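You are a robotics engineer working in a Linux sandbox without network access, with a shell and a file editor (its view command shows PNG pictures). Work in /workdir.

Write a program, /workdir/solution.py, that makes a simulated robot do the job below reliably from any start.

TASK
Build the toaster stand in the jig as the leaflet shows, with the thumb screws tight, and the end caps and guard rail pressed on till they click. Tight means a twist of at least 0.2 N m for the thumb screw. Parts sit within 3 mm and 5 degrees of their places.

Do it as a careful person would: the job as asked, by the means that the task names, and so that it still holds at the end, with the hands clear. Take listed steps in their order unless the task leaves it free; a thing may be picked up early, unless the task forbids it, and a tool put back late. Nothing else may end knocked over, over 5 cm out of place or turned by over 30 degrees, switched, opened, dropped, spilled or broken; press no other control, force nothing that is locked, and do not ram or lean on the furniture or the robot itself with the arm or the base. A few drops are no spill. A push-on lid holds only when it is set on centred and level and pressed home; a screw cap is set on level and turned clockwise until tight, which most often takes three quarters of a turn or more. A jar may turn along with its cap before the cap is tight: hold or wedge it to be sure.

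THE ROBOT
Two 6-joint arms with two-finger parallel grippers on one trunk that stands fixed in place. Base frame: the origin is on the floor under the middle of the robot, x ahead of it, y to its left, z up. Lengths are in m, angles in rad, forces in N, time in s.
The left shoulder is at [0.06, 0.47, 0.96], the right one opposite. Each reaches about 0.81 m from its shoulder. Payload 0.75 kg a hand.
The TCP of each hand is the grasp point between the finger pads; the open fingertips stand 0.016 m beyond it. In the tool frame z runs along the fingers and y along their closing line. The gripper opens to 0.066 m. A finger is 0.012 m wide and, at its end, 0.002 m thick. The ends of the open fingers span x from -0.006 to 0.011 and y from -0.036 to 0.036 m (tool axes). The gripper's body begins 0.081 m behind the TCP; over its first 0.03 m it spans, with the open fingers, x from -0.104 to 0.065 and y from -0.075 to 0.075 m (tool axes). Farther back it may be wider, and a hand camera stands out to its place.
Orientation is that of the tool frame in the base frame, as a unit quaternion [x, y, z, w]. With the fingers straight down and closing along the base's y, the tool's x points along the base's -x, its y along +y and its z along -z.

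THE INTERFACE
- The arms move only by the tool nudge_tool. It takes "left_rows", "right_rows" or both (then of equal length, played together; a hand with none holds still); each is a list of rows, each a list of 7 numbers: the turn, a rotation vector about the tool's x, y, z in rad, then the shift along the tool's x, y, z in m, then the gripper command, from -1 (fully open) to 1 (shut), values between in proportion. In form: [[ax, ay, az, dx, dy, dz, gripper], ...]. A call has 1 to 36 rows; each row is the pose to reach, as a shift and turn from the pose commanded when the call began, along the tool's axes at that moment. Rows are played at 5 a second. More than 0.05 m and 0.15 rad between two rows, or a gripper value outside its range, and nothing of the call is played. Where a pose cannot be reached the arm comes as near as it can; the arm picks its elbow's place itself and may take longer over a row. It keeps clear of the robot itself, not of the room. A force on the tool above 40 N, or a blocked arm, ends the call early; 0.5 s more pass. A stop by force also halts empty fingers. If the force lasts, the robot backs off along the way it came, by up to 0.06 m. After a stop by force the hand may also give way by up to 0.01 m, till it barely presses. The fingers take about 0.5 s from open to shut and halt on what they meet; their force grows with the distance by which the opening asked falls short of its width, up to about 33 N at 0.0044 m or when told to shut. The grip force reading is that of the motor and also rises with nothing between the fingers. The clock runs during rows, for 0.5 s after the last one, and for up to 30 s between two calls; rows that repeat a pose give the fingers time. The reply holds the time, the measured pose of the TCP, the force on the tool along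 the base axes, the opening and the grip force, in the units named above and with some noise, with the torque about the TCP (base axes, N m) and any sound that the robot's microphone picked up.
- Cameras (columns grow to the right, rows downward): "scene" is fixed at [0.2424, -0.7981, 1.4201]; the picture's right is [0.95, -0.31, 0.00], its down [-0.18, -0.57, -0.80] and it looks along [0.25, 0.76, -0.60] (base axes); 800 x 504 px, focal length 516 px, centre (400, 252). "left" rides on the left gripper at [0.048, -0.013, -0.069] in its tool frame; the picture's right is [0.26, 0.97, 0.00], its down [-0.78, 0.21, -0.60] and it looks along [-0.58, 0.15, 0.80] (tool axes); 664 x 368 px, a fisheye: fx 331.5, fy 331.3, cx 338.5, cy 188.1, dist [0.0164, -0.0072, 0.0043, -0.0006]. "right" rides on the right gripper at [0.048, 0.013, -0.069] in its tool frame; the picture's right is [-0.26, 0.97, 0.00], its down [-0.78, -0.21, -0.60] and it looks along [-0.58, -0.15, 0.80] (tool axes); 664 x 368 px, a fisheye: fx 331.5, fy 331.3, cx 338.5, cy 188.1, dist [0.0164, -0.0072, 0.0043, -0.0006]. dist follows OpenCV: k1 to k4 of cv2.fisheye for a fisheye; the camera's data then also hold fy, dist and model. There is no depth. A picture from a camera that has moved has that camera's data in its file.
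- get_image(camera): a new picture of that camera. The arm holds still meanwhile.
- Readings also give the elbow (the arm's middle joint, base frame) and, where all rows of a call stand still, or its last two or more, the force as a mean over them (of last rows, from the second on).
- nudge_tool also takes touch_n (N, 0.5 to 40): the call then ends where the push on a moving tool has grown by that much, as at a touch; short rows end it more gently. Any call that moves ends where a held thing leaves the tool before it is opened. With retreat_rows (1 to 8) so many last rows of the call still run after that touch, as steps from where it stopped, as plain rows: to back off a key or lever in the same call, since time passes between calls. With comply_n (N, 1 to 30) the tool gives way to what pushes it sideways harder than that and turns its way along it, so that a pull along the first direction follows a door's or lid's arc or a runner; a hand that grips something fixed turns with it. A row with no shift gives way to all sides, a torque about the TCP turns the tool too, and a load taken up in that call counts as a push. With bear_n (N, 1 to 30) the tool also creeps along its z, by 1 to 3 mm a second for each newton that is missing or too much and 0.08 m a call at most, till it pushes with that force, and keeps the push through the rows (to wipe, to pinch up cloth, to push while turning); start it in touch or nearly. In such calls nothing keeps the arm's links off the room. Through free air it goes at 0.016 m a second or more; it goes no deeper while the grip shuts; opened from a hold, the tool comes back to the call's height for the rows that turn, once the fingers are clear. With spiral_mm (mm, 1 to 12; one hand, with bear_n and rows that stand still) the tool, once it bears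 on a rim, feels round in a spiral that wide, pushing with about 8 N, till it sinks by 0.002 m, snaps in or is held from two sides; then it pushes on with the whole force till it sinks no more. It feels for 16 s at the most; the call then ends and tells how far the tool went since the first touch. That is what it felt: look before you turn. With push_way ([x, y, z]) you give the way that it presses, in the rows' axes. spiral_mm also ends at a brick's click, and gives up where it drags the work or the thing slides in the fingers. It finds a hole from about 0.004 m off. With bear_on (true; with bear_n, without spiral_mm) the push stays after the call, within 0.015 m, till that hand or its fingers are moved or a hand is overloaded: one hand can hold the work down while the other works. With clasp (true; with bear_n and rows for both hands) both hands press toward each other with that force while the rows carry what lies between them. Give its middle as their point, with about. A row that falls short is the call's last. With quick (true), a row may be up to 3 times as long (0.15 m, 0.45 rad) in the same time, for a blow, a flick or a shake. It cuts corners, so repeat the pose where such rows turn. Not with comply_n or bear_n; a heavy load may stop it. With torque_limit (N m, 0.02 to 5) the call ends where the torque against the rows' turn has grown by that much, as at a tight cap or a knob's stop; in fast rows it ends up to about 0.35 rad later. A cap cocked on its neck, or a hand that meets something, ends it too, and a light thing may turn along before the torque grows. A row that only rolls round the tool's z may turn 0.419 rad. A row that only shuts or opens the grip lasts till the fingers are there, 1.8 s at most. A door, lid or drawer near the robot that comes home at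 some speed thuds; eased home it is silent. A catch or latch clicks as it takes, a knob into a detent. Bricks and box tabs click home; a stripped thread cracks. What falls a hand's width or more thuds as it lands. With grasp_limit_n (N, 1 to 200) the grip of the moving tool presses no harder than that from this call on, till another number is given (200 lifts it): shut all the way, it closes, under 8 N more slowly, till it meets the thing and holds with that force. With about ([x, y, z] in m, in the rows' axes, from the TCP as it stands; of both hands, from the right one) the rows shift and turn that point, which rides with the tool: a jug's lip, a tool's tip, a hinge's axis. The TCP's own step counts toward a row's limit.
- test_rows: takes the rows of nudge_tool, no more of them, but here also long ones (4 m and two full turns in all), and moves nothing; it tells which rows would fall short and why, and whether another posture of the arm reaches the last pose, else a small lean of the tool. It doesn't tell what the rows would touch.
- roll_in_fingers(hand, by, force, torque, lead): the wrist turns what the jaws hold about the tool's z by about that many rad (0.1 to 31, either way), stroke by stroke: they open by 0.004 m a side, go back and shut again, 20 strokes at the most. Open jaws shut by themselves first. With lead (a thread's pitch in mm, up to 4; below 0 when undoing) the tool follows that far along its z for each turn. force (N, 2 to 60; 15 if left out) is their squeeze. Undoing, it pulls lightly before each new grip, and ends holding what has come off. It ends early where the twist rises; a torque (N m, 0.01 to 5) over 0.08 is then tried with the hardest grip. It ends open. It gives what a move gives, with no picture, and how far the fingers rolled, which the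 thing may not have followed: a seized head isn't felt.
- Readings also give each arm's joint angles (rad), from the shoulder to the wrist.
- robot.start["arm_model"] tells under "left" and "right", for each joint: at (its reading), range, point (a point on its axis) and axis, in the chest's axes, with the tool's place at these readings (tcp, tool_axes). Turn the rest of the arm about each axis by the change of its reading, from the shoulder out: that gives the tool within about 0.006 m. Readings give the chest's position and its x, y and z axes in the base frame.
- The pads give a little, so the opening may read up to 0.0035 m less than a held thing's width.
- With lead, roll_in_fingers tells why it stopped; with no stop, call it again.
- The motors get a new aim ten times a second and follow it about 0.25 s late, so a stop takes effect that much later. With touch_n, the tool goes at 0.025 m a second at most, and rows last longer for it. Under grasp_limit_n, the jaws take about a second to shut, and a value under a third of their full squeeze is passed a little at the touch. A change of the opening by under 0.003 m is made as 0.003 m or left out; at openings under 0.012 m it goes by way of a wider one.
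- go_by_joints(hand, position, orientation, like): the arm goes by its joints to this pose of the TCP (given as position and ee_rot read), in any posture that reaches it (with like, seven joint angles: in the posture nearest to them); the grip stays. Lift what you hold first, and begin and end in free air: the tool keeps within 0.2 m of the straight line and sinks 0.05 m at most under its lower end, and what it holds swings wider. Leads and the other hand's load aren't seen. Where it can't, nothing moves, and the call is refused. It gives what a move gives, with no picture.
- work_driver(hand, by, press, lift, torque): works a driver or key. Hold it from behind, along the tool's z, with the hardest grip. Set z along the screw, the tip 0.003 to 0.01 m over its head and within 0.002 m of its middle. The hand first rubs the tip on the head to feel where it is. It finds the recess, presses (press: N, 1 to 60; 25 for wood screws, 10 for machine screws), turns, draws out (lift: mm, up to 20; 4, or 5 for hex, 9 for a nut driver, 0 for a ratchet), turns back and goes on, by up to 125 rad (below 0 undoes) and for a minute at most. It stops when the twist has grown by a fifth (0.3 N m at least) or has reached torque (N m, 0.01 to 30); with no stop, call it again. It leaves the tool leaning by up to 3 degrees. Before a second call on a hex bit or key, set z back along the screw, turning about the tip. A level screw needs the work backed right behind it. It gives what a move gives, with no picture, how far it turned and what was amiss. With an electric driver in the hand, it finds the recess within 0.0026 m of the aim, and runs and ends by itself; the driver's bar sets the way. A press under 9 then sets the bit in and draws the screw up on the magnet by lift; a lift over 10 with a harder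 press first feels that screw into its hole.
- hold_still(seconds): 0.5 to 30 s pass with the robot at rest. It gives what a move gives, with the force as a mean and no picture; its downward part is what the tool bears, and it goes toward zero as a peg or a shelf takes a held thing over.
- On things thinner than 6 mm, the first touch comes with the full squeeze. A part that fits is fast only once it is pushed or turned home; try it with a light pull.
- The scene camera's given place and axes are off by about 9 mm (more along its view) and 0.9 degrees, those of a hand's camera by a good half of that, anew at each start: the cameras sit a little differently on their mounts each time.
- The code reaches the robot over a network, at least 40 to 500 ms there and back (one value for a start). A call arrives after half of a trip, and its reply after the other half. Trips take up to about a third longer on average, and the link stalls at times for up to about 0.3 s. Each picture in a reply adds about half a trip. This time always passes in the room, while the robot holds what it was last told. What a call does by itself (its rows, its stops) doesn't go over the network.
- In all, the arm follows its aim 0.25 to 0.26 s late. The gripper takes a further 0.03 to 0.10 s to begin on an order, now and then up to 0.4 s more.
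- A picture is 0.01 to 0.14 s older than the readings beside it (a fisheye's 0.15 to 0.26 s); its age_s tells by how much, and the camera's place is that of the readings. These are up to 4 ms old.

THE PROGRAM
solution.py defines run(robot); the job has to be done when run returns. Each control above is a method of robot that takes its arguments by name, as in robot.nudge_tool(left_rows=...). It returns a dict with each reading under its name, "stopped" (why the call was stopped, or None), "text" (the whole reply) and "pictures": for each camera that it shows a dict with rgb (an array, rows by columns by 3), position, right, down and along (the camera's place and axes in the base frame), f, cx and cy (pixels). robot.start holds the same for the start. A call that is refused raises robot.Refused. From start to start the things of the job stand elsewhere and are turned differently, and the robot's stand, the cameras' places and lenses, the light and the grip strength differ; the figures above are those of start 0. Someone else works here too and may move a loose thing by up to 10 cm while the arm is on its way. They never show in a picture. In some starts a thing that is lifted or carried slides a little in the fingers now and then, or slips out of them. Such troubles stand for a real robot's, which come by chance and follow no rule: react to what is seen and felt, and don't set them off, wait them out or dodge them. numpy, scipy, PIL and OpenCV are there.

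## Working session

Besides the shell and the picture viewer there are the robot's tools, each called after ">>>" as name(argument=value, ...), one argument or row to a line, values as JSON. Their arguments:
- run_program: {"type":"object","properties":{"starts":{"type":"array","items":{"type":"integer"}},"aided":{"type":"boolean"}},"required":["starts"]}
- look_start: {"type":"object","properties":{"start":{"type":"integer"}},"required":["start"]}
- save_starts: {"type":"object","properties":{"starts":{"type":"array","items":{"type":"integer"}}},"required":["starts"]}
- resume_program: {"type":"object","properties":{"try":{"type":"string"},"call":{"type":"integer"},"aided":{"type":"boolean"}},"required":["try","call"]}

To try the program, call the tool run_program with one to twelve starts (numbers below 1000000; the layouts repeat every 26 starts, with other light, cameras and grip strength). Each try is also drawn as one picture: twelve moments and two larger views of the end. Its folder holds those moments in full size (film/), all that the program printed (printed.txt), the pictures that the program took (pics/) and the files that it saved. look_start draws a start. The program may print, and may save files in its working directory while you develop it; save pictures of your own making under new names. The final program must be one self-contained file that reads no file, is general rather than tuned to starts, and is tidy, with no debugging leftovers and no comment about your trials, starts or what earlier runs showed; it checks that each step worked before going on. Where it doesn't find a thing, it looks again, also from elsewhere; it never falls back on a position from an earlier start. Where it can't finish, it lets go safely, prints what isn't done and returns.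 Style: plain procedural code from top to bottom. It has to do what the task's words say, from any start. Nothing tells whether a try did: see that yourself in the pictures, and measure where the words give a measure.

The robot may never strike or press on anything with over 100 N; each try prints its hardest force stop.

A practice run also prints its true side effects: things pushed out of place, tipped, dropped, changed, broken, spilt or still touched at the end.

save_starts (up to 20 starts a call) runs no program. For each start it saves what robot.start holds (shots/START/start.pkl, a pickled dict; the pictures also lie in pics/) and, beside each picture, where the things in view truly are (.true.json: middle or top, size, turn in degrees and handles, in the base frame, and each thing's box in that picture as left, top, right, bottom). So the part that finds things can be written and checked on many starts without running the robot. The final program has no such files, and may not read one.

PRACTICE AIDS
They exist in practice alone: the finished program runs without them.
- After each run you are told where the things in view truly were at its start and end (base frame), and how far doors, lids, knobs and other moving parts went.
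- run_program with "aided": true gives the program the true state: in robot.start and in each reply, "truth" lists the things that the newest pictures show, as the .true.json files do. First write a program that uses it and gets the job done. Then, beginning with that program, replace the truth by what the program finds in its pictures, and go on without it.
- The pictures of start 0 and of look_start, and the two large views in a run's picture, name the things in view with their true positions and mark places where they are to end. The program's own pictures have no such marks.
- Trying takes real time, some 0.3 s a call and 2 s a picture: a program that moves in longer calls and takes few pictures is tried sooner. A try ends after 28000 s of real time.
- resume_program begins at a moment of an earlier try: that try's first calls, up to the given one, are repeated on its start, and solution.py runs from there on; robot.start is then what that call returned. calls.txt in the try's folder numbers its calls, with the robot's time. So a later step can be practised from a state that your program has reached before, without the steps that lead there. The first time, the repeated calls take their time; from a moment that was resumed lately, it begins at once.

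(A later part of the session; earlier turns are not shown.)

```bash
cd /workdir; ls -R runs/004_start25 | head -60; cat runs/004_start25/calls.txt | cut -c1-300; cut -c1-700 runs/004_start25/printed.txt | grep -v -E "chest|elbow|dict_keys|opening|finger_f" | head -150
```

```text
runs/004_start25:
calls.txt
film
film.png
pics
printed.txt
solution.py

runs/004_start25/film:
00_0s.png
01_0s.png
02_5s.png
03_5s.png
04_10s.png
05_10s.png
06_16s.png
07_16s.png
08_17s.png
09_17s.png
10_17s.png
11_17s.png

runs/004_start25/pics:
000_left.json
000_left.png
000_right.json
000_right.png
000_scene.json
000_scene.png
004_right.json
004_right.png
006_right.json
006_right.png
008_right.json
008_right.png
011_right.json
011_right.png
013_right.json
013_right.png
015_right.json
015_right.png
018_right.json
018_right.png
019_scene.json
019_scene.png
1 2.4 s nudge_tool
2 5.3 s nudge_tool
3 5.4 s get_image
4 6.7 s nudge_tool
5 6.8 s get_image
6 8.6 s nudge_tool
7 8.8 s get_image
8 10.3 s nudge_tool
9 10.5 s get_image
10 11.4 s nudge_tool
11 11.6 s get_image
12 13.5 s nudge_tool
13 13.6 s get_image
14 16.2 s nudge_tool
15 16.3 s get_image
16 16.6 s get_image
/workdir/runs/004_start25 3.13.15 (main, Aug  5 2026, 12:25:43) [GCC 15.3.0] ['.link', 'solution.py', 'printed.txt', 'pics'] 2
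['Refused', 'start']
[{'name': 'assembly jig', 'centre': [0.553, -0.04, 0.764], 'size': [0.34, 0.25, 0.048], 'yaw': -90.0, 'tilt': 0, 'foot_top_z': [0.74, 0.788]}, {'name': 'side frame', 'centre': [0.441, -0.408, 0.851], 'size': [0.034, 0.22, 0.205], 'yaw': 87.0, 'tilt': 0, 'foot_top_z': [0.749, 0.954]}, {'name': 'side frame', 'centre': [0.437, -0.473, 0.851], 'size': [0.034, 0.22, 0.205], 'yaw': 87.0, 'tilt': 0, 'foot_top_z': [0.749, 0.954]}, {'name': 'cross brace', 'centre': [0.449, -0.266, 0.764], 'size': [0.258, 0.015, 0.015], 'yaw': -3.0, 'tilt': 0, 'foot_top_z': [0.757, 0.772]}, {'name': 'cross brace', 'centre': [0.447, -0.31, 0.764], 'size': [0.258, 0.015, 0.015], 'yaw': -3.0, 'tilt': 0, 'foot_top_z': [0.
real 1.6550943851470947 want [0.35, 0.3, 1.0] [0. 1. 0. 0.]
time: 2.4
left_position: [0.3498, 0.3005, 0.9976]
left_ee_rot: [0.0, 1.0, -0.001, -0.003]
left_force: [9.5, -6.4, 2.5]
left_mean force: [9.14, -5.59, 2.36]
left_wrist_torque: [0.24, 0.25, 0.02]
left_joint angles: [0.527, -0.052, 0.0, 1.843, 0.005, 1.356, 0.525]
right_position: [0.307, -0.1741, 1.0663]
right_ee_rot: [-0.003, 1.0, -0.004, -0.006]
right_force: [2.4, 1.0, 2.3]
right_mean force: [1.99, 2.23, 2.57]
right_wrist_torque: [-0.09, 0.18, 0.02]
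right_joint angles: [0.874, 0.098, 0.0, 1.428, 0.003, 1.63, 0.867]
left joints allow a turn about the tool's z of: [3.491, -2.443]
real 1.860368251800537 want [0.55, -0.1, 1.0] [0.         0.97629601 0.         0.21643961]
time: 5.3
left_position: [0.3496, 0.3006, 0.9975]
left_ee_rot: [0.0, 1.0, -0.001, -0.003]
left_force: [8.0, -4.3, 1.2]
left_mean force: [8.02, -5.15, 1.61]
left_wrist_torque: [0.18, 0.17, 0.0]
left_joint angles: [0.527, -0.054, 0.0, 1.845, 0.005, 1.354, 0.525]
right_position: [0.5486, -0.1011, 0.9994]
right_ee_rot: [0.0, 0.977, 0.001, 0.211]
right_force: [-10.2, -9.5, -2.3]
right_mean force: [-13.96, -12.63, -4.33]
right_wrist_torque: [0.0, 0.28, 0.0]
right_joint angles: [0.737, 0.771, 0.0, 0.637, -0.283, 1.412, 0.737]
right joints allow a turn about the tool's z of: [2.269, -3.665]
real 1.2369117736816406
real 0.8918979167938232 want [0.66, -0.12, 0.96] [0.         0.97629601 0.         0.21643961]
time: 6.7
left_position: [0.3495, 0.3007, 0.9975]
left_ee_rot: [0.0, 1.0, -0.001, -0.003]
left_force: [7.5, -4.8, 0.9]
left_wrist_torque: [0.19, 0.17, 0.01]
left_joint angles: [0.527, -0.054, 0.0, 1.845, 0.005, 1.354, 0.525]
right_position: [0.5816, -0.1076, 0.9854]
right_ee_rot: [0.003, 0.977, 0.0, 0.213]
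right_force: [2.7, 2.5, 0.9]
right_wrist_torque: [-0.17, 0.11, -0.11]
right_joint angles: [0.691, 0.998, 0.0, 0.253, -0.269, 1.553, 0.656]
right hand out of reach, approached as far as the arm can: row 2 (row 2: the arm is stretched; short by 0.027 m and 0.0 rad)
right joints allow a turn about the tool's z of: [2.269, -3.665]
real 0.9344394207000732
real 1.2355372905731201 want [0.66, -0.2, 0.96] [0.         0.97629601 0.         0.21643961]
time: 8.6
left_position: [0.3493, 0.3008, 0.9975]
left_ee_rot: [0.0, 1.0, -0.001, -0.003]
left_force: [6.3, -4.5, 1.0]
left_mean force: [6.68, -4.42, 1.37]
left_wrist_torque: [0.19, 0.12, -0.01]
left_joint angles: [0.527, -0.054, 0.0, 1.845, 0.005, 1.354, 0.525]
right_position: [0.5771, -0.1906, 0.9676]
right_ee_rot: [0.0, 0.981, -0.01, 0.195]
right_force: [3.7, 1.7, -3.7]
right_mean force: [11.63, 7.51, -1.45]
right_wrist_torque: [-0.24, 0.19, -0.03]
right_joint angles: [0.571, 0.628, 0.0, 0.997, -0.243, 1.204, 0.623]
right joints allow a turn about the tool's z of: [2.443, -3.665]
real 0.9185631275177002
real 1.0261971950531006 want [0.66, -0.02, 0.96] [0.         0.97629601 0.         0.21643961]
time: 10.3
left_position: [0.3491, 0.3008, 0.9976]
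left_ee_rot: [-0.001, 1.0, -0.001, -0.003]
left_force: [7.1, -3.6, 0.1]
left_wrist_torque: [0.15, 0.13, 0.03]
left_joint angles: [0.527, -0.054, 0.0, 1.847, 0.005, 1.354, 0.525]
right_position: [0.5767, -0.1024, 0.9874]
right_ee_rot: [-0.001, 0.977, 0.002, 0.211]
right_force: [0.9, 0.3, 1.4]
right_wrist_torque: [-0.03, 0.25, -0.01]
right_joint angles: [0.702, 0.995, 0.0, 0.25, -0.265, 1.56, 0.654]
right hand out of reach, approached as far as the arm can: row 4 (row 4: the arm is stretched; short by 0.021 m and 0.0 rad)
right joints allow a turn about the tool's z of: [2.269, -3.665]
real 1.049509048461914
real 0.679924488067627 want [0.66, 0.06, 0.96] [0.         0.97629601 0.         0.21643961]
time: 11.4
left_position: [0.3491, 0.3008, 0.9976]
left_ee_rot: [-0.001, 1.0, -0.001, -0.003]
left_force: [6.2, -4.3, 1.2]
left_wrist_torque: [0.11, 0.13, 0.0]
left_joint angles: [0.527, -0.056, 0.0, 1.847, 0.005, 1.354, 0.525]
right_position: [0.5769, -0.1029, 0.9873]
right_ee_rot: [0.001, 0.977, 0.001, 0.211]
right_force: [-4.2, -4.7, 1.2]
right_wrist_torque: [0.24, -0.12, 0.07]
right_joint angles: [0.702, 1.002, 0.0, 0.237, -0.269, 1.567, 0.656]
right hand out of reach, approached as far as the arm can: row 1 (row 1: the arm is stretched; short by 0.025 m and 0.0 rad)
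right joints allow a turn about the tool's z of: [2.269, -3.665]
real 0.8821878433227539
real 1.266206979751587 want [0.64, 0.06, 0.88] [0.         0.97629601 0.         0.21643961]
time: 13.5
left_position: [0.349, 0.3009, 0.9977]
left_ee_rot: [-0.001, 1.0, -0.001, -0.003]
left_force: [5.9, -2.7, 1.1]
left_mean force: [5.51, -3.68, 0.62]
left_wrist_torque: [0.16, 0.12, 0.02]
left_joint angles: [0.525, -0.056, 0.0, 1.847, 0.005, 1.354, 0.525]
right_position: [0.5571, -0.1029, 0.8933]
right_ee_rot: [-0.001, 0.979, -0.006, 0.205]
right_force: [19.2, 17.9, -2.2]
right_mean force: [19.74, 16.91, -1.67]
right_wrist_torque: [-0.07, 0.28, -0.06]
right_joint angles: [0.724, 0.822, 0.0, 0.899, -0.307, 1.131, 0.812]
right joints allow a turn about the tool's z of: [2.094, -3.84]
real 0.8770477771759033
real 1.5995314121246338 want [0.64, -0.12, 0.88] [0.         0.97629601 0.         0.21643961]
time: 16.2
left_position: [0.3489, 0.3009, 0.9977]
left_ee_rot: [-0.001, 1.0, -0.002, -0.002]
left_force: [5.3, -3.1, 0.6]
left_mean force: [4.91, -3.02, 0.35]
left_wrist_torque: [0.12, 0.08, -0.02]
left_joint angles: [0.525, -0.056, 0.0, 1.847, 0.005, 1.354, 0.525]
right_position: [0.5557, -0.2804, 0.8973]
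right_ee_rot: [0.001, 0.979, -0.001, 0.206]
right_force: [14.5, 6.6, -3.3]
right_mean force: [14.07, 6.49, -2.79]
right_wrist_torque: [-0.22, 0.17, -0.03]
right_joint angles: [0.429, 0.449, 0.0, 1.552, -0.244, 0.777, 0.574]
right joints allow a turn about the tool's z of: [2.443, -3.491]
real 1.117448329925537
real 0.7511193752288818
```

View /workdir/runs/004_start25/film.png

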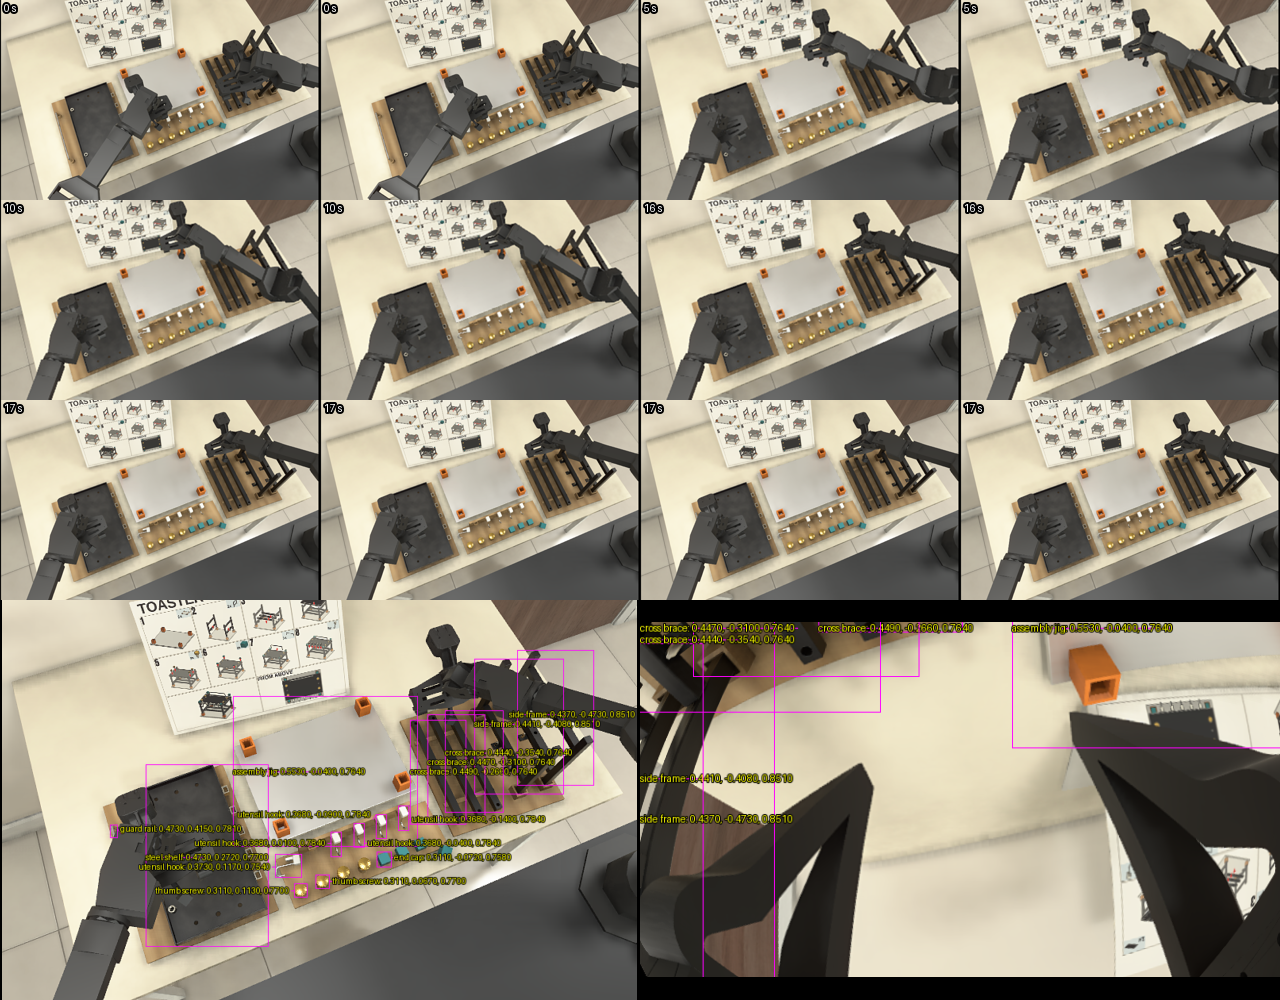

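```bash
cd /workdir; python3 -c "
import cv2, numpy as np
ims=[cv2.imread(f'runs/004_start25/pics/{i:03d}_right.png')[::-1,::-1] for i in (4,6,8,15)]
ims=[cv2.resize(i,None,fx=1.4,fy=1.4,interpolation=cv2.INTER_CUBIC) for i in ims]
cv2.imwrite('v/c.png', np.vstack([np.hstack(ims[i:i+2]) for i in (0,2)]))
"
```

```text
(no output)
```

View /workdir/v/c.png

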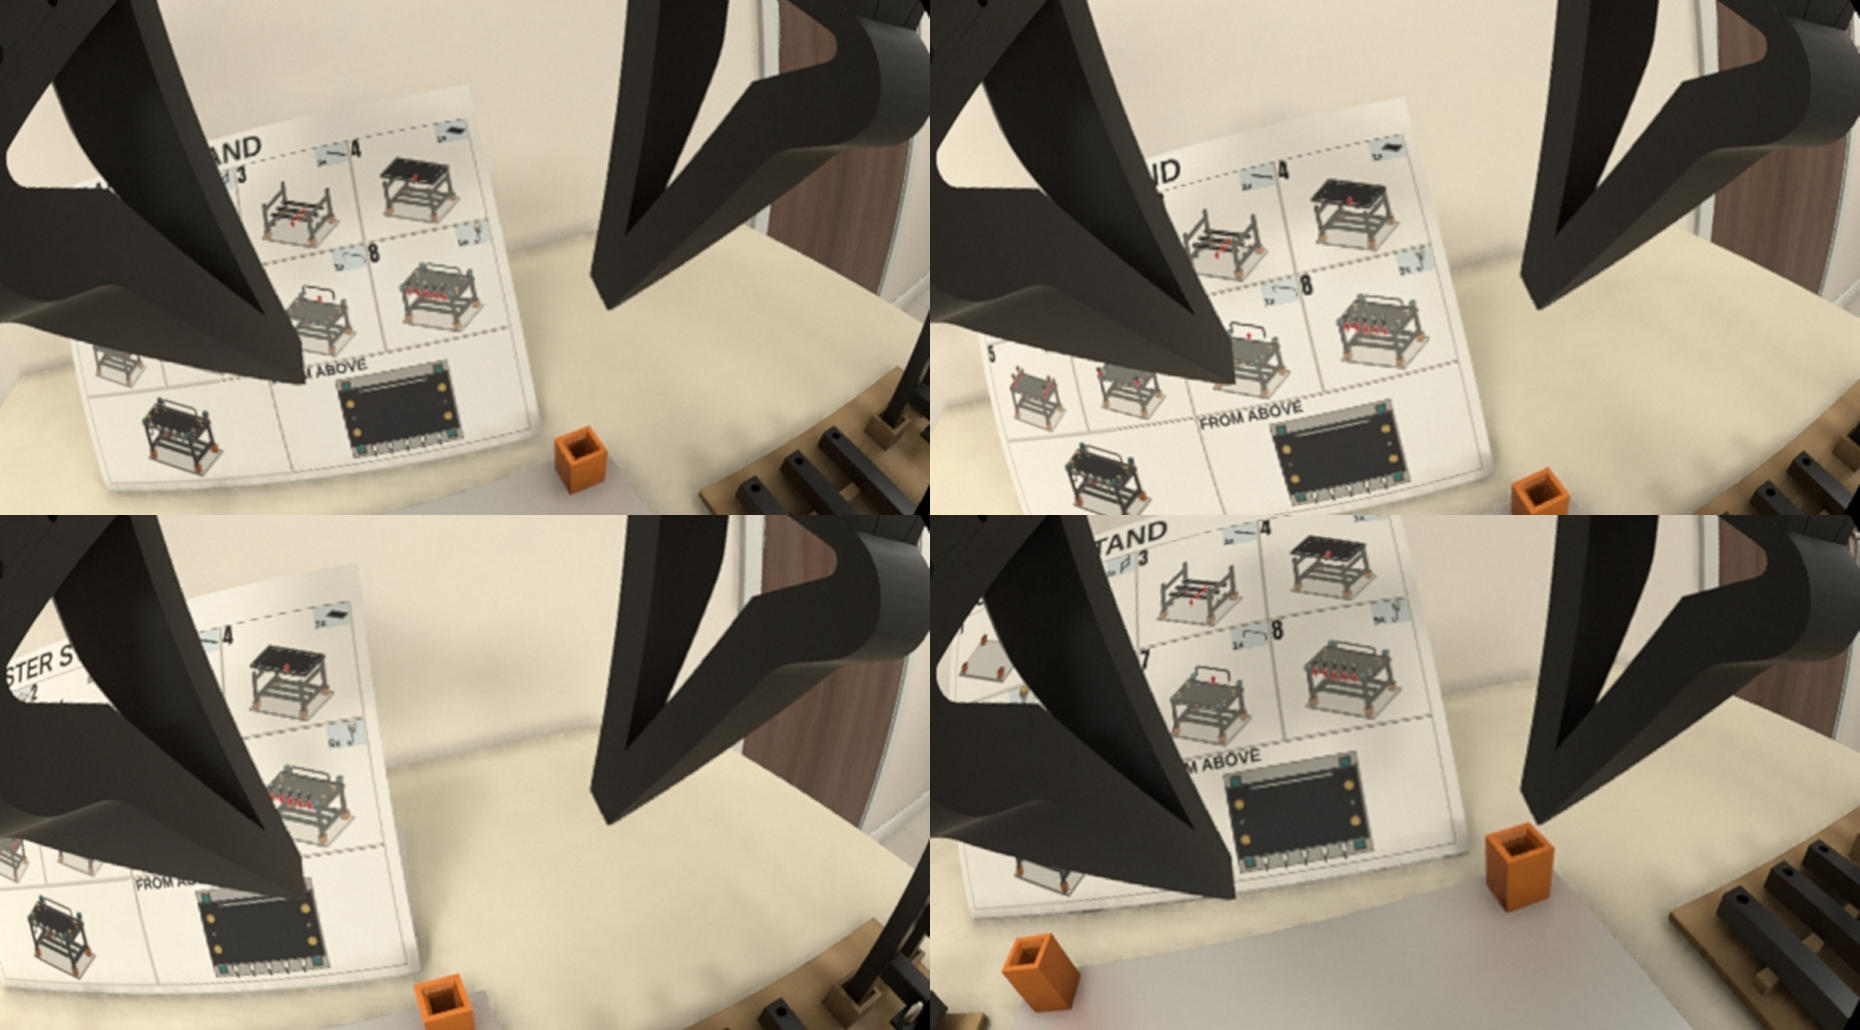

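```bash
cd /workdir; python3 - <<'E'
import pickle, numpy as np
from scipy.spatial.transform import Rotation as Rot
np.set_printoptions(precision=4,suppress=True,linewidth=200)
for s in (0,1,2,3):
  d=pickle.load(open(f'shots/{s}/start.pkl','rb'))
  for h in ('left','right'):
    m=d['arm_model'][h]
    P=np.array(m['point']);A=np.array(m['axis']);at=np.array(m['at'])
    # bring to zero
    T=np.eye(4);Ps=[];As=[]
    for i in range(7):
        Ps.append(T[:3,:3]@P[i]+T[:3,3]);As.append(T[:3,:3]@A[i])
        if i==2: continue
        R=Rot.from_rotvec(-A[i]/np.linalg.norm(A[i])*at[i]).as_matrix()
        M=np.eye(4);M[:3,:3]=R;M[:3,3]=P[i]-R@P[i]
        T=T@M
    print(s,h);
    if s==0: print(np.hstack([Ps,As]))
    print(T[:3,:3]@m['tcp']+T[:3,3], (T[:3,:3]@np.array(m['tool_axes']).T).ravel())
E
```

```text
0 left
[[ 0.06    0.47   -0.048   0.      0.     -1.    ]
 [ 0.06    0.47    0.      0.      1.      0.    ]
 [ 0.06    0.47    0.      0.      0.      0.    ]
 [ 0.1196  0.47    0.3     0.      1.      0.    ]
 [ 0.1196  0.47    0.5    -0.     -0.     -1.    ]
 [ 0.1196  0.47    0.6    -0.0001  1.0001 -0.    ]
 [ 0.1196  0.47    0.7048  0.     -0.     -1.    ]]
[0.1195 0.47   0.7997] [ 1.      0.0008 -0.0008 -0.0008  1.      0.      0.0008 -0.      1.    ]
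0 right
[[ 0.06   -0.47   -0.048   0.      0.      1.    ]
 [ 0.06   -0.47    0.      0.0001  1.      0.    ]
 [ 0.06   -0.47    0.      0.      0.      0.    ]
 [ 0.1196 -0.47    0.3     0.0001  1.      0.    ]
 [ 0.1196 -0.47    0.5     0.      0.0001  1.    ]
 [ 0.1195 -0.47    0.5999  0.      1.     -0.    ]
 [ 0.1195 -0.4699  0.7048 -0.     -0.0001  1.    ]]
[ 0.1194 -0.4699  0.7998] [ 1.     -0.0007 -0.0008  0.0008  1.     -0.0001  0.0008  0.0001  1.    ]
1 left
[0.1194 0.4699 0.7998] [ 1.      0.0007 -0.001  -0.0008  1.     -0.      0.0009 -0.      1.    ]
1 right
[ 0.1195 -0.47    0.7997] [ 1.     -0.0008 -0.0008  0.0008  1.     -0.0001  0.0008  0.0001  1.    ]
2 left
[0.1195 0.4701 0.7998] [ 1.      0.0009 -0.0008 -0.0008  1.      0.      0.0007 -0.0001  1.    ]
2 right
[ 0.1193 -0.47    0.7998] [ 1.     -0.0007 -0.0009  0.0008  1.      0.      0.0009 -0.      1.    ]
3 left
[0.1195 0.47   0.7997] [ 1.      0.0009 -0.0007 -0.0008  1.      0.0001  0.0007 -0.      1.    ]
3 right
[ 0.1195 -0.47    0.7998] [ 1.     -0.0008 -0.0007  0.0009  1.     -0.0001  0.0007  0.0001  1.    ]
```

```bash
cd /workdir; cat > dev.py <<'E'
import numpy as np, time, os, sys, pickle
from scipy.spatial.transform import Rotation as Rot
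np.set_printoptions(precision=4,suppress=True,linewidth=200)
def Rx(a): c,s=np.cos(a),np.sin(a); return np.array([[1,0,0],[0,c,-s],[0,s,c]])
def Ry(a): c,s=np.cos(a),np.sin(a); return np.array([[c,0,s],[0,1,0],[-s,0,c]])
def Rz(a): c,s=np.cos(a),np.sin(a); return np.array([[c,-s,0],[s,c,0],[0,0,1]])
D=np.diag([-1.,1,-1]); deg=np.pi/180
SH={'left':np.array([.06,.47,.96]),'right':np.array([.06,-.47,.96])}
SG={'left':-1,'right':1}
LO=np.array([-3.054,-1.815,0.035,-3.054,-1.8326,-3.054]);HI=np.array([3.054,1.2217,3.1067,3.054,2.199,3.054])
def fk(h,q):
    s=SG[h];R=Rz(s*q[0])@Ry(q[1]);e=SH[h]+R@[.0596,0,.3];R=R@Ry(q[2]);w=e+R@[0,0,.3]
    R=R@Rz(s*q[3])@Ry(q[4])@Rz(s*q[5]);return w+R@[0,0,.2],R
def ik(h,p,R):
    s=SG[h];w=np.array(p)-R[:,2]*.2-SH[h];a=np.hypot(.0596,.3);b=.3;r=np.linalg.norm(w)
    c=(r*r-a*a-b*b)/(2*a*b)
    if abs(c)>1: return None
    e=np.arccos(c);off=np.arctan2(.0596,.3)
    q1=np.arctan2(w[1],w[0]);q2=np.arctan2(np.hypot(w[0],w[1]),w[2])-np.arctan2(b*np.sin(e),a+b*np.cos(e))-off;q3=e+off
    M=(Rz(q1)@Ry(q2+q3)).T@R
    q5=np.arccos(np.clip(M[2,2],-1,1));q4=np.arctan2(M[1,2],M[0,2]);q6=np.arctan2(M[2,1],-M[2,0])
    return np.array([s*q1,q2,q3,s*q4,q5,s*q6])
def tool(az=0,tilt=0,roll=0):
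    return Rz(az*deg)@Ry(-tilt*deg)@D@Rz(-roll*deg)
class Dev:
    def __init__(s,robot):
        s.r=robot;s.last=robot.start;s.log=[];s.g={'left':-1,'right':-1}
        s.cmd={h:s.pose(h) for h in SH}
    def pose(s,h): return np.array(s.last[h+'_position']),Rot.from_quat(s.last[h+'_ee_rot']).as_matrix()
    def go(s,h,p,R,g=None,v=0.035,hold=2,verbose=False,**kw):
        if g is not None: s.g[h]=g
        q=ik(h,p,R)
        if q is None or (q<LO).any() or (q>HI).any() or q[2]<0.35: print('unreachable',h,p,q);return None
        p0,R0=s.cmd[h]
        d=R0.T@(np.array(p)-p0); rv=Rot.from_matrix(R0.T@R).as_rotvec()
        n=int(max(np.linalg.norm(d)/v,np.linalg.norm(rv)/0.12))+1
        rows=[list(rv*i/n)+list(d*i/n)+[s.g[h]] for i in range(1,n+1)]
        rows+= [rows[-1]]*hold
        r=s.r.nudge_tool(**{h+'_rows':rows[:36]},**kw);s.last=r
        s.cmd[h]=(np.array(p),R)
        pm,Rm=s.pose(h)
        print(h,'go',np.array(p),'err mm',((pm-p)*1000).round(1),'deg',(Rot.from_matrix(Rm@R.T).as_rotvec()/deg).round(2),'F',r[h+'_force'],'open',r[h+'_opening'],r['stopped'],[l for l in r['text'].split('\n') if not any(k in l for k in('_position','_ee_rot','force:','_torque','_opening','angles','_elbow','chest','time:','allow'))])
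        if verbose: print(r['text'])
        if 'out of reach' in r['text'] or r['stopped']: s.cmd[h]=(pm,Rm)
        return r
    def look(s,c):
        r=s.r.get_image(camera=c)
        s.log.append(dict(cam=c,pic=r['pictures'][c],last={k:v for k,v in s.last.items() if k!='pictures'},truth=r.get('truth'),cmd=dict(s.cmd)))
        return r
    def save(s): pickle.dump(s.log,open('log.pkl','wb'))
E
cat > solution.py <<'E'
import sys; sys.path.insert(0,'/workdir')
from dev import *
def run(robot):
    d=Dev(robot)
    def v(h,p,R,g=None):
        if d.go(h,p,R,g) is not None: d.look(h)
    L,Rr='left','right'
    d.go(L,[0.3,0.35,1.03],tool())
    d.go(Rr,[0.33,-0.2,1.05],tool())
    # leaflet
    v(Rr,[0.6,-0.12,0.95],tool(20,50))
    v(Rr,[0.68,-0.12,0.90],tool(20,55))
    v(Rr,[0.66,-0.10,0.82],tool(20,45))
    v(Rr,[0.5,-0.15,0.95],tool(20,20))
    # jig
    v(Rr,[0.62,-0.185,0.85],tool(0,15))
    v(Rr,[0.47,-0.185,0.83],tool(0,0))
    v(Rr,[0.44,-0.185,0.83],tool(0,-15))
    v(Rr,[0.44,-0.185,0.83],tool(60,0))
    # small parts
    v(Rr,[0.36,-0.14,0.86],tool(0,-15))
    v(Rr,[0.36,-0.115,0.825],tool(0,0))
    v(Rr,[0.33,-0.115,0.81],tool(0,10))
    v(Rr,[0.32,-0.12,0.80],tool(60,10))
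    v(Rr,[0.32,-0.10,0.80],tool(90,25))
    v(Rr,[0.33,-0.05,0.84],tool(90,10))
    v(Rr,[0.33,-0.15,1.03],tool(0,0))
    # frames
    v(Rr,[0.35,-0.31,1.02],tool(0,-20))
    v(Rr,[0.45,-0.44,1.04],tool(0,-25))
    v(Rr,[0.45,-0.44,1.0],tool(0,-10))
    v(Rr,[0.45,-0.25,1.0],tool(-60,0))
    v(Rr,[0.45,-0.28,0.93],tool(-90,10))
    v(Rr,[0.45,-0.30,0.85],tool(-90,20))
    v(Rr,[0.45,-0.31,0.82],tool(-90,20))
    v(Rr,[0.38,-0.31,0.82],tool(-90,20))
    v(Rr,[0.33,-0.27,0.84],tool(-45,0))
    v(Rr,[0.33,-0.27,1.04],tool(0,0))
    v(Rr,[0.25,-0.42,1.04],tool(0,0))
    # left
    v(L,[0.45,0.28,1.0],tool(0,-25))
    v(L,[0.42,0.28,0.88],tool(0,-15))
    v(L,[0.42,0.36,0.85],tool(0,-10))
    v(L,[0.47,0.36,0.85],tool(70,0))
    v(L,[0.40,0.37,0.83],tool(70,15))
    v(L,[0.47,0.2,0.85],tool(0,0))
    v(L,[0.42,0.18,0.81],tool(0,0))
    v(L,[0.47,0.2,0.85],tool(-80,-10))
    v(L,[0.36,0.12,0.84],tool(-60,-10))
    v(L,[0.36,0.12,0.80],tool(-60,0))
    v(L,[0.36,0.12,0.80],tool(0,0))
    v(L,[0.32,0.09,0.82],tool(0,0))
    v(L,[0.35,0.04,0.83],tool(-70,20))
    v(L,[0.45,0.1,0.92],tool(-30,10))
    v(L,[0.62,0.10,0.93],tool(-20,50))
    v(L,[0.72,0.09,0.94],tool(-20,65))
    v(L,[0.70,0.07,0.87],tool(-20,60))
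    v(L,[0.68,0.0,0.90],tool(-30,65))
    d.look('scene')
    d.save()
E
```

```text
(no output)
```

>>> run_program(
  starts=[25],
)

```text
start 25: the program ran to its end; ended at 110 s after 91 calls; force stops 0; side effects: none; picture: runs/005_start25/film.png
truly, at the start (base frame, m): assembly jig middle [0.553, -0.04, 0.764], turned -90.0 degrees; side frame middle [0.441, -0.408, 0.851], turned 87.0 degrees; side frame middle [0.437, -0.473, 0.851], turned 87.0 degrees; cross brace middle [0.449, -0.266, 0.764], turned -3.0 degrees; cross brace middle [0.447, -0.31, 0.764], turned -3.0 degrees; cross brace middle [0.444, -0.354, 0.764], turned -3.0 degrees; steel shelf middle [0.473, 0.272, 0.77], turned 0.0 degrees; utensil hook middle [0.373, 0.117, 0.754], turned -101.0 degrees; utensil hook middle [0.368, 0.01, 0.784], turned -90.0 degrees; utensil hook middle [0.368, -0.04, 0.784], turned -90.0 degrees; utensil hook middle [0.368, -0.09, 0.784], turned -90.0 degrees; utensil hook middle [0.368, -0.14, 0.784], turned -90.0 degrees; guard rail middle [0.473, 0.415, 0.781], turned 0.0 degrees; thumb screw middle [0.311, 0.113, 0.77], turned -90.0 degrees; end cap middle [0.311, -0.072, 0.758], turned -90.0 degrees; thumb screw middle [0.311, 0.067, 0.77], turned -90.0 degrees
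truly, at the end (base frame, m): assembly jig middle [0.553, -0.04, 0.764], turned -90.0 degrees; side frame middle [0.441, -0.408, 0.851], turned 87.0 degrees; side frame middle [0.437, -0.473, 0.851], turned 87.0 degrees; cross brace middle [0.449, -0.266, 0.764], turned -3.0 degrees; cross brace middle [0.447, -0.31, 0.764], turned -3.0 degrees; cross brace middle [0.444, -0.354, 0.764], turned -3.0 degrees; steel shelf middle [0.473, 0.272, 0.77], turned 0.0 degrees; utensil hook middle [0.372, 0.118, 0.754], turned -101.0 degrees; utensil hook middle [0.366, 0.011, 0.784], turned -90.0 degrees; utensil hook middle [0.366, -0.039, 0.784], turned -90.0 degrees; utensil hook middle [0.366, -0.089, 0.784], turned -90.0 degrees; utensil hook middle [0.366, -0.138, 0.784], turned -90.0 degrees; guard rail middle [0.473, 0.415, 0.781], turned 0.0 degrees; thumb screw middle [0.309, 0.114, 0.77], turned -90.0 degrees; end cap middle [0.309, -0.071, 0.758], turned -90.0 degrees; thumb screw middle [0.309, 0.068, 0.77], turned -95.0 degrees
.7] open 0.066 None []
right go [ 0.38 -0.31  0.82] err mm [ 0.7  0.5 -4.1] deg [-0.19  0.84  0.1 ] F [9.4, 5.9, -5.5] open 0.066 None []
right go [ 0.33 -0.27  0.84] err mm [-0.4  2.1 -2.3] deg [-0.02  0.26 -0.03] F [8.2, 6.6, -4.0] open 0.066 None []
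right go [ 0.33 -0.27  1.04] err mm [-1.   0.1 -5.7] deg [-0.46  1.03 -0.11] F [1.0, 1.6, -5.3] open 0.066 None []
right go [ 0.25 -0.42  1.04] err mm [ 0.4  1.5 -1.3] deg [ 0.46 -0.23 -0.11] F [6.8, 2.0, 2.8] open 0.066 None []
left go [0.45 0.28 1.  ] err mm [-0.7  0.1  0.2] deg [-0.43  0.07 -0.37] F [-15.2, 5.6, -4.2] open 0.066 None []
left go [0.42 0.28 0.88] err mm [-1.2 -1.3 -6.2] deg [-0.36  1.33 -0.07] F [13.7, -6.4, -2.5] open 0.066 None []
left go [0.42 0.36 0.85] err mm [ 0.6 -0.9 -6.1] deg [-0.46  1.02  0.04] F [13.3, -2.3, -3.8] open 0.066 None []
left go [0.47 0.36 0.85] err mm [-1.9 -1.6  0.4] deg [-0.74  0.46 -0.04] F [-8.8, 2.7, 1.4] open 0.066 None []
left go [0.4  0.37 0.83] err mm [ 1.1 -0.5 -4.3] deg [-0.54  0.6   0.02] F [10.4, -5.2, -4.0] open 0.066 None []
left go [0.47 0.2  0.85] err mm [-0.4 -0.5  1.1] deg [-0.34  0.11  0.23] F [-11.6, 8.4, 0.6] open 0.066 None []
left go [0.42 0.18 0.81] err mm [ 2.7 -3.2 -2.3] deg [ 0.    0.46 -0.23] F [7.6, -5.4, 0.1] open 0.066 None []
left go [0.47 0.2  0.85] err mm [-0.6 -2.6  2.3] deg [-0.48  0.13  0.11] F [-12.3, 9.8, 0.3] open 0.066 None []
left go [0.36 0.12 0.84] err mm [-0.8 -2.  -8.8] deg [ 0.6   0.53 -0.28] F [7.5, -9.1, -4.2] open 0.066 None []
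left go [0.36 0.12 0.8 ] err mm [ 0.3 -1.2 -5.3] deg [ 0.54  0.48 -0.  ] F [9.7, -11.2, -3.9] open 0.066 None []
left go [0.36 0.12 0.8 ] err mm [-2.2  0.7 -5.8] deg [ 0.34  0.69 -0.46] F [2.5, -3.7, -6.7] open 0.066 None []
left go [0.32 0.09 0.82] err mm [ 0.2  3.7 -8.3] deg [0.92 0.69 0.34] F [1.3, -0.7, -6.8] open 0.066 None []
left go [0.35 0.04 0.83] err mm [-1.1  1.1 -4.6] deg [ 0.51  0.37 -0.12] F [3.6, -6.1, -1.2] open 0.066 None []
left go [0.45 0.1  0.92] err mm [-2.3  0.1  1.7] deg [-0.1   0.17 -0.26] F [-10.9, 11.0, -2.2] open 0.066 None []
left go [0.62 0.1  0.93] err mm [-2.8  0.6 -0.4] deg [-0.13  0.59  0.07] F [-7.2, 5.9, 2.3] open 0.066 None []
left go [0.72 0.09 0.94] err mm [ 0.  -0.1 -1.6] deg [-0.25  0.6  -0.03] F [-16.8, 14.3, 2.7] open 0.066 None []
left go [0.7  0.07 0.87] err mm [-0.1 -1.6  2.1] deg [-0.23  0.09 -0.09] F [-8.5, 8.3, 5.0] open 0.066 None []
left go [0.68 0.   0.9 ] err mm [-0.8 -1.1  0. ] deg [-0.03  0.56  0.06] F [-15.3, 18.0, 4.5] open 0.066 None []
```

```bash
cd /workdir; cat > sheet.py <<'E'
import sys,pickle,cv2,numpy as np
def sheet(run,idx,out='v/c.png',sc=1.4,cols=2,flip=True):
    log=pickle.load(open(f'runs/{run}/log.pkl','rb'))
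    ims=[]
    for i in idx:
        im=np.ascontiguousarray(log[i]['pic']['rgb'][:,:,::-1])
        if flip and log[i]['cam']!='scene': im=np.ascontiguousarray(im[::-1,::-1])
        im=cv2.resize(im,(int(664*sc),int(368*sc)),interpolation=cv2.INTER_CUBIC)
        cv2.putText(im,str(i),(5,25),0,0.8,(0,0,255),2);ims.append(im)
    while len(ims)%cols: ims.append(ims[0]*0)
    cv2.imwrite(out,np.vstack([np.hstack(ims[i:i+cols]) for i in range(0,len(ims),cols)]))
if __name__=='__main__':
    sheet(sys.argv[1],[int(i) for i in sys.argv[3:]],sys.argv[2])
E
python3 sheet.py 005_start25 v/c.png 0 1 2 3 4 5; python3 sheet.py 005_start25 v/d.png 6 7 8 9 10 11; grep -c unreach runs/005_start25/printed.txt; head -30 runs/005_start25/printed.txt
```

```text
0
left go [0.3  0.35 1.03] err mm [ 0.7  0.4 -1.4] deg [-0.57  0.    0.11] F [8.3, -4.9, 2.1] open 0.066 None []
right go [ 0.33 -0.2   1.05] err mm [ 2.1  1.6 -5.3] deg [-0.23  0.46 -0.23] F [10.1, 9.4, 3.7] open 0.066 None []
right go [ 0.6  -0.12  0.95] err mm [-3.1  0.6 -0.1] deg [ 0.01  0.41 -0.01] F [-10.3, -8.6, 2.2] open 0.066 None []
right go [ 0.68 -0.12  0.9 ] err mm [-2.3 -1.6 -0.7] deg [-0.13  0.65 -0.28] F [-14.5, -10.3, 3.8] open 0.066 None []
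right go [ 0.66 -0.1   0.82] err mm [-2.3  1.4  2.1] deg [-0.03  0.1   0.19] F [-12.5, -9.7, 3.6] open 0.066 None []
right go [ 0.5  -0.15  0.95] err mm [  0.8   0.4 -11.2] deg [-0.64  0.83  0.03] F [13.3, 11.1, -0.9] open 0.066 None []
right go [ 0.62  -0.185  0.85 ] err mm [2.1 0.4 0.1] deg [0.1  0.41 0.13] F [-21.2, -11.5, -0.3] open 0.066 None []
right go [ 0.47  -0.185  0.83 ] err mm [ -1.9   0.1 -11.7] deg [-0.69  1.03  0.  ] F [14.1, 10.2, -5.9] open 0.066 None []
right go [ 0.44  -0.185  0.83 ] err mm [-0.5  2.4  1.4] deg [0.13 0.06 0.1 ] F [-11.9, -6.4, 1.5] open 0.066 None []
right go [ 0.44  -0.185  0.83 ] err mm [-0.6 -0.5 -9.3] deg [-0.32  1.01 -0.41] F [13.2, 9.7, -4.4] open 0.066 None []
right go [ 0.36 -0.14  0.86] err mm [ 0.1 -1.9 -9. ] deg [-0.68  0.74  0.09] F [8.5, 7.6, -4.3] open 0.066 None []
right go [ 0.36  -0.115  0.825] err mm [ 0.3  0.1 -3.7] deg [-0.34  0.57  0.  ] F [7.0, 7.2, -0.9] open 0.066 None []
right go [ 0.33  -0.115  0.81 ] err mm [ 0.5 -1.9 -7.9] deg [-0.67  0.48 -0.17] F [7.9, 11.0, -6.5] open 0.066 None []
right go [ 0.32 -0.12  0.8 ] err mm [ 0.5  0.3 -5.3] deg [-0.52  0.31 -0.08] F [7.0, 9.2, -5.2] open 0.066 None []
right go [ 0.32 -0.1   0.8 ] err mm [ 0.9  1.5 -0.7] deg [-0.09 -0.25  0.03] F [3.3, 5.5, -1.1] open 0.066 None []
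right go [ 0.33 -0.05  0.84] err mm [0.8 0.1 1.2] deg [ 0.23 -0.18  0.15] F [-7.0, -10.1, 1.3] open 0.066 None []
right go [ 0.33 -0.15  1.03] err mm [-0.4  1.1 -9.9] deg [-1.15  0.8   0.34] F [1.7, 2.9, -4.2] open 0.066 None []
right go [ 0.35 -0.31  1.02] err mm [ 1.8  0.2 -2.8] deg [ 0.11  0.17 -0.02] F [9.0, 3.5, 0.1] open 0.066 None []
right go [ 0.45 -0.44  1.04] err mm [-1.5  1.4 -0.8] deg [ 0.67  0.07 -0.15] F [-13.7, -0.5, -5.2] open 0.066 None []
right go [ 0.45 -0.44  1.  ] err mm [ 1.3  0.2 -6.8] deg [ 0.79  1.14 -0.18] F [15.1, 0.9, 1.0] open 0.066 None []
right go [ 0.45 -0.25  1.  ] err mm [-1.7  1.2  1.7] deg [ 0.43  0.28 -0.  ] F [-7.7, -4.2, -1.4] open 0.066 None []
right go [ 0.45 -0.28  0.93] err mm [1.2 1.5 4.2] deg [ 0.92 -0.18 -0.15] F [0.3, 0.3, 4.7] open 0.066 None []
right go [ 0.45 -0.3   0.85] err mm [2.2 2.6 4.2] deg [ 1.02 -0.08  0.01] F [0.6, 1.5, 4.1] open 0.066 None []
right go [ 0.45 -0.31  0.82] err mm [0.4 5.5 3.6] deg [ 0.8  -0.15  0.11] F [2.0, 1.8, 3.7] open 0.066 None []
right go [ 0.38 -0.31  0.82] err mm [ 0.7  0.5 -4.1] deg [-0.19  0.84  0.1 ] F [9.4, 5.9, -5.5] open 0.066 None []
right go [ 0.33 -0.27  0.84] err mm [-0.4  2.1 -2.3] deg [-0.02  0.26 -0.03] F [8.2, 6.6, -4.0] open 0.066 None []
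right go [ 0.33 -0.27  1.04] err mm [-1.   0.1 -5.7] deg [-0.46  1.03 -0.11] F [1.0, 1.6, -5.3] open 0.066 None []
right go [ 0.25 -0.42  1.04] err mm [ 0.4  1.5 -1.3] deg [ 0.46 -0.23 -0.11] F [6.8, 2.0, 2.8] open 0.066 None []
left go [0.45 0.28 1.  ] err mm [-0.7  0.1  0.2] deg [-0.43  0.07 -0.37] F [-15.2, 5.6, -4.2] open 0.066 None []
left go [0.42 0.28 0.88] err mm [-1.2 -1.3 -6.2] deg [-0.36  1.33 -0.07] F [13.7, -6.4, -2.5] open 0.066 None []
```

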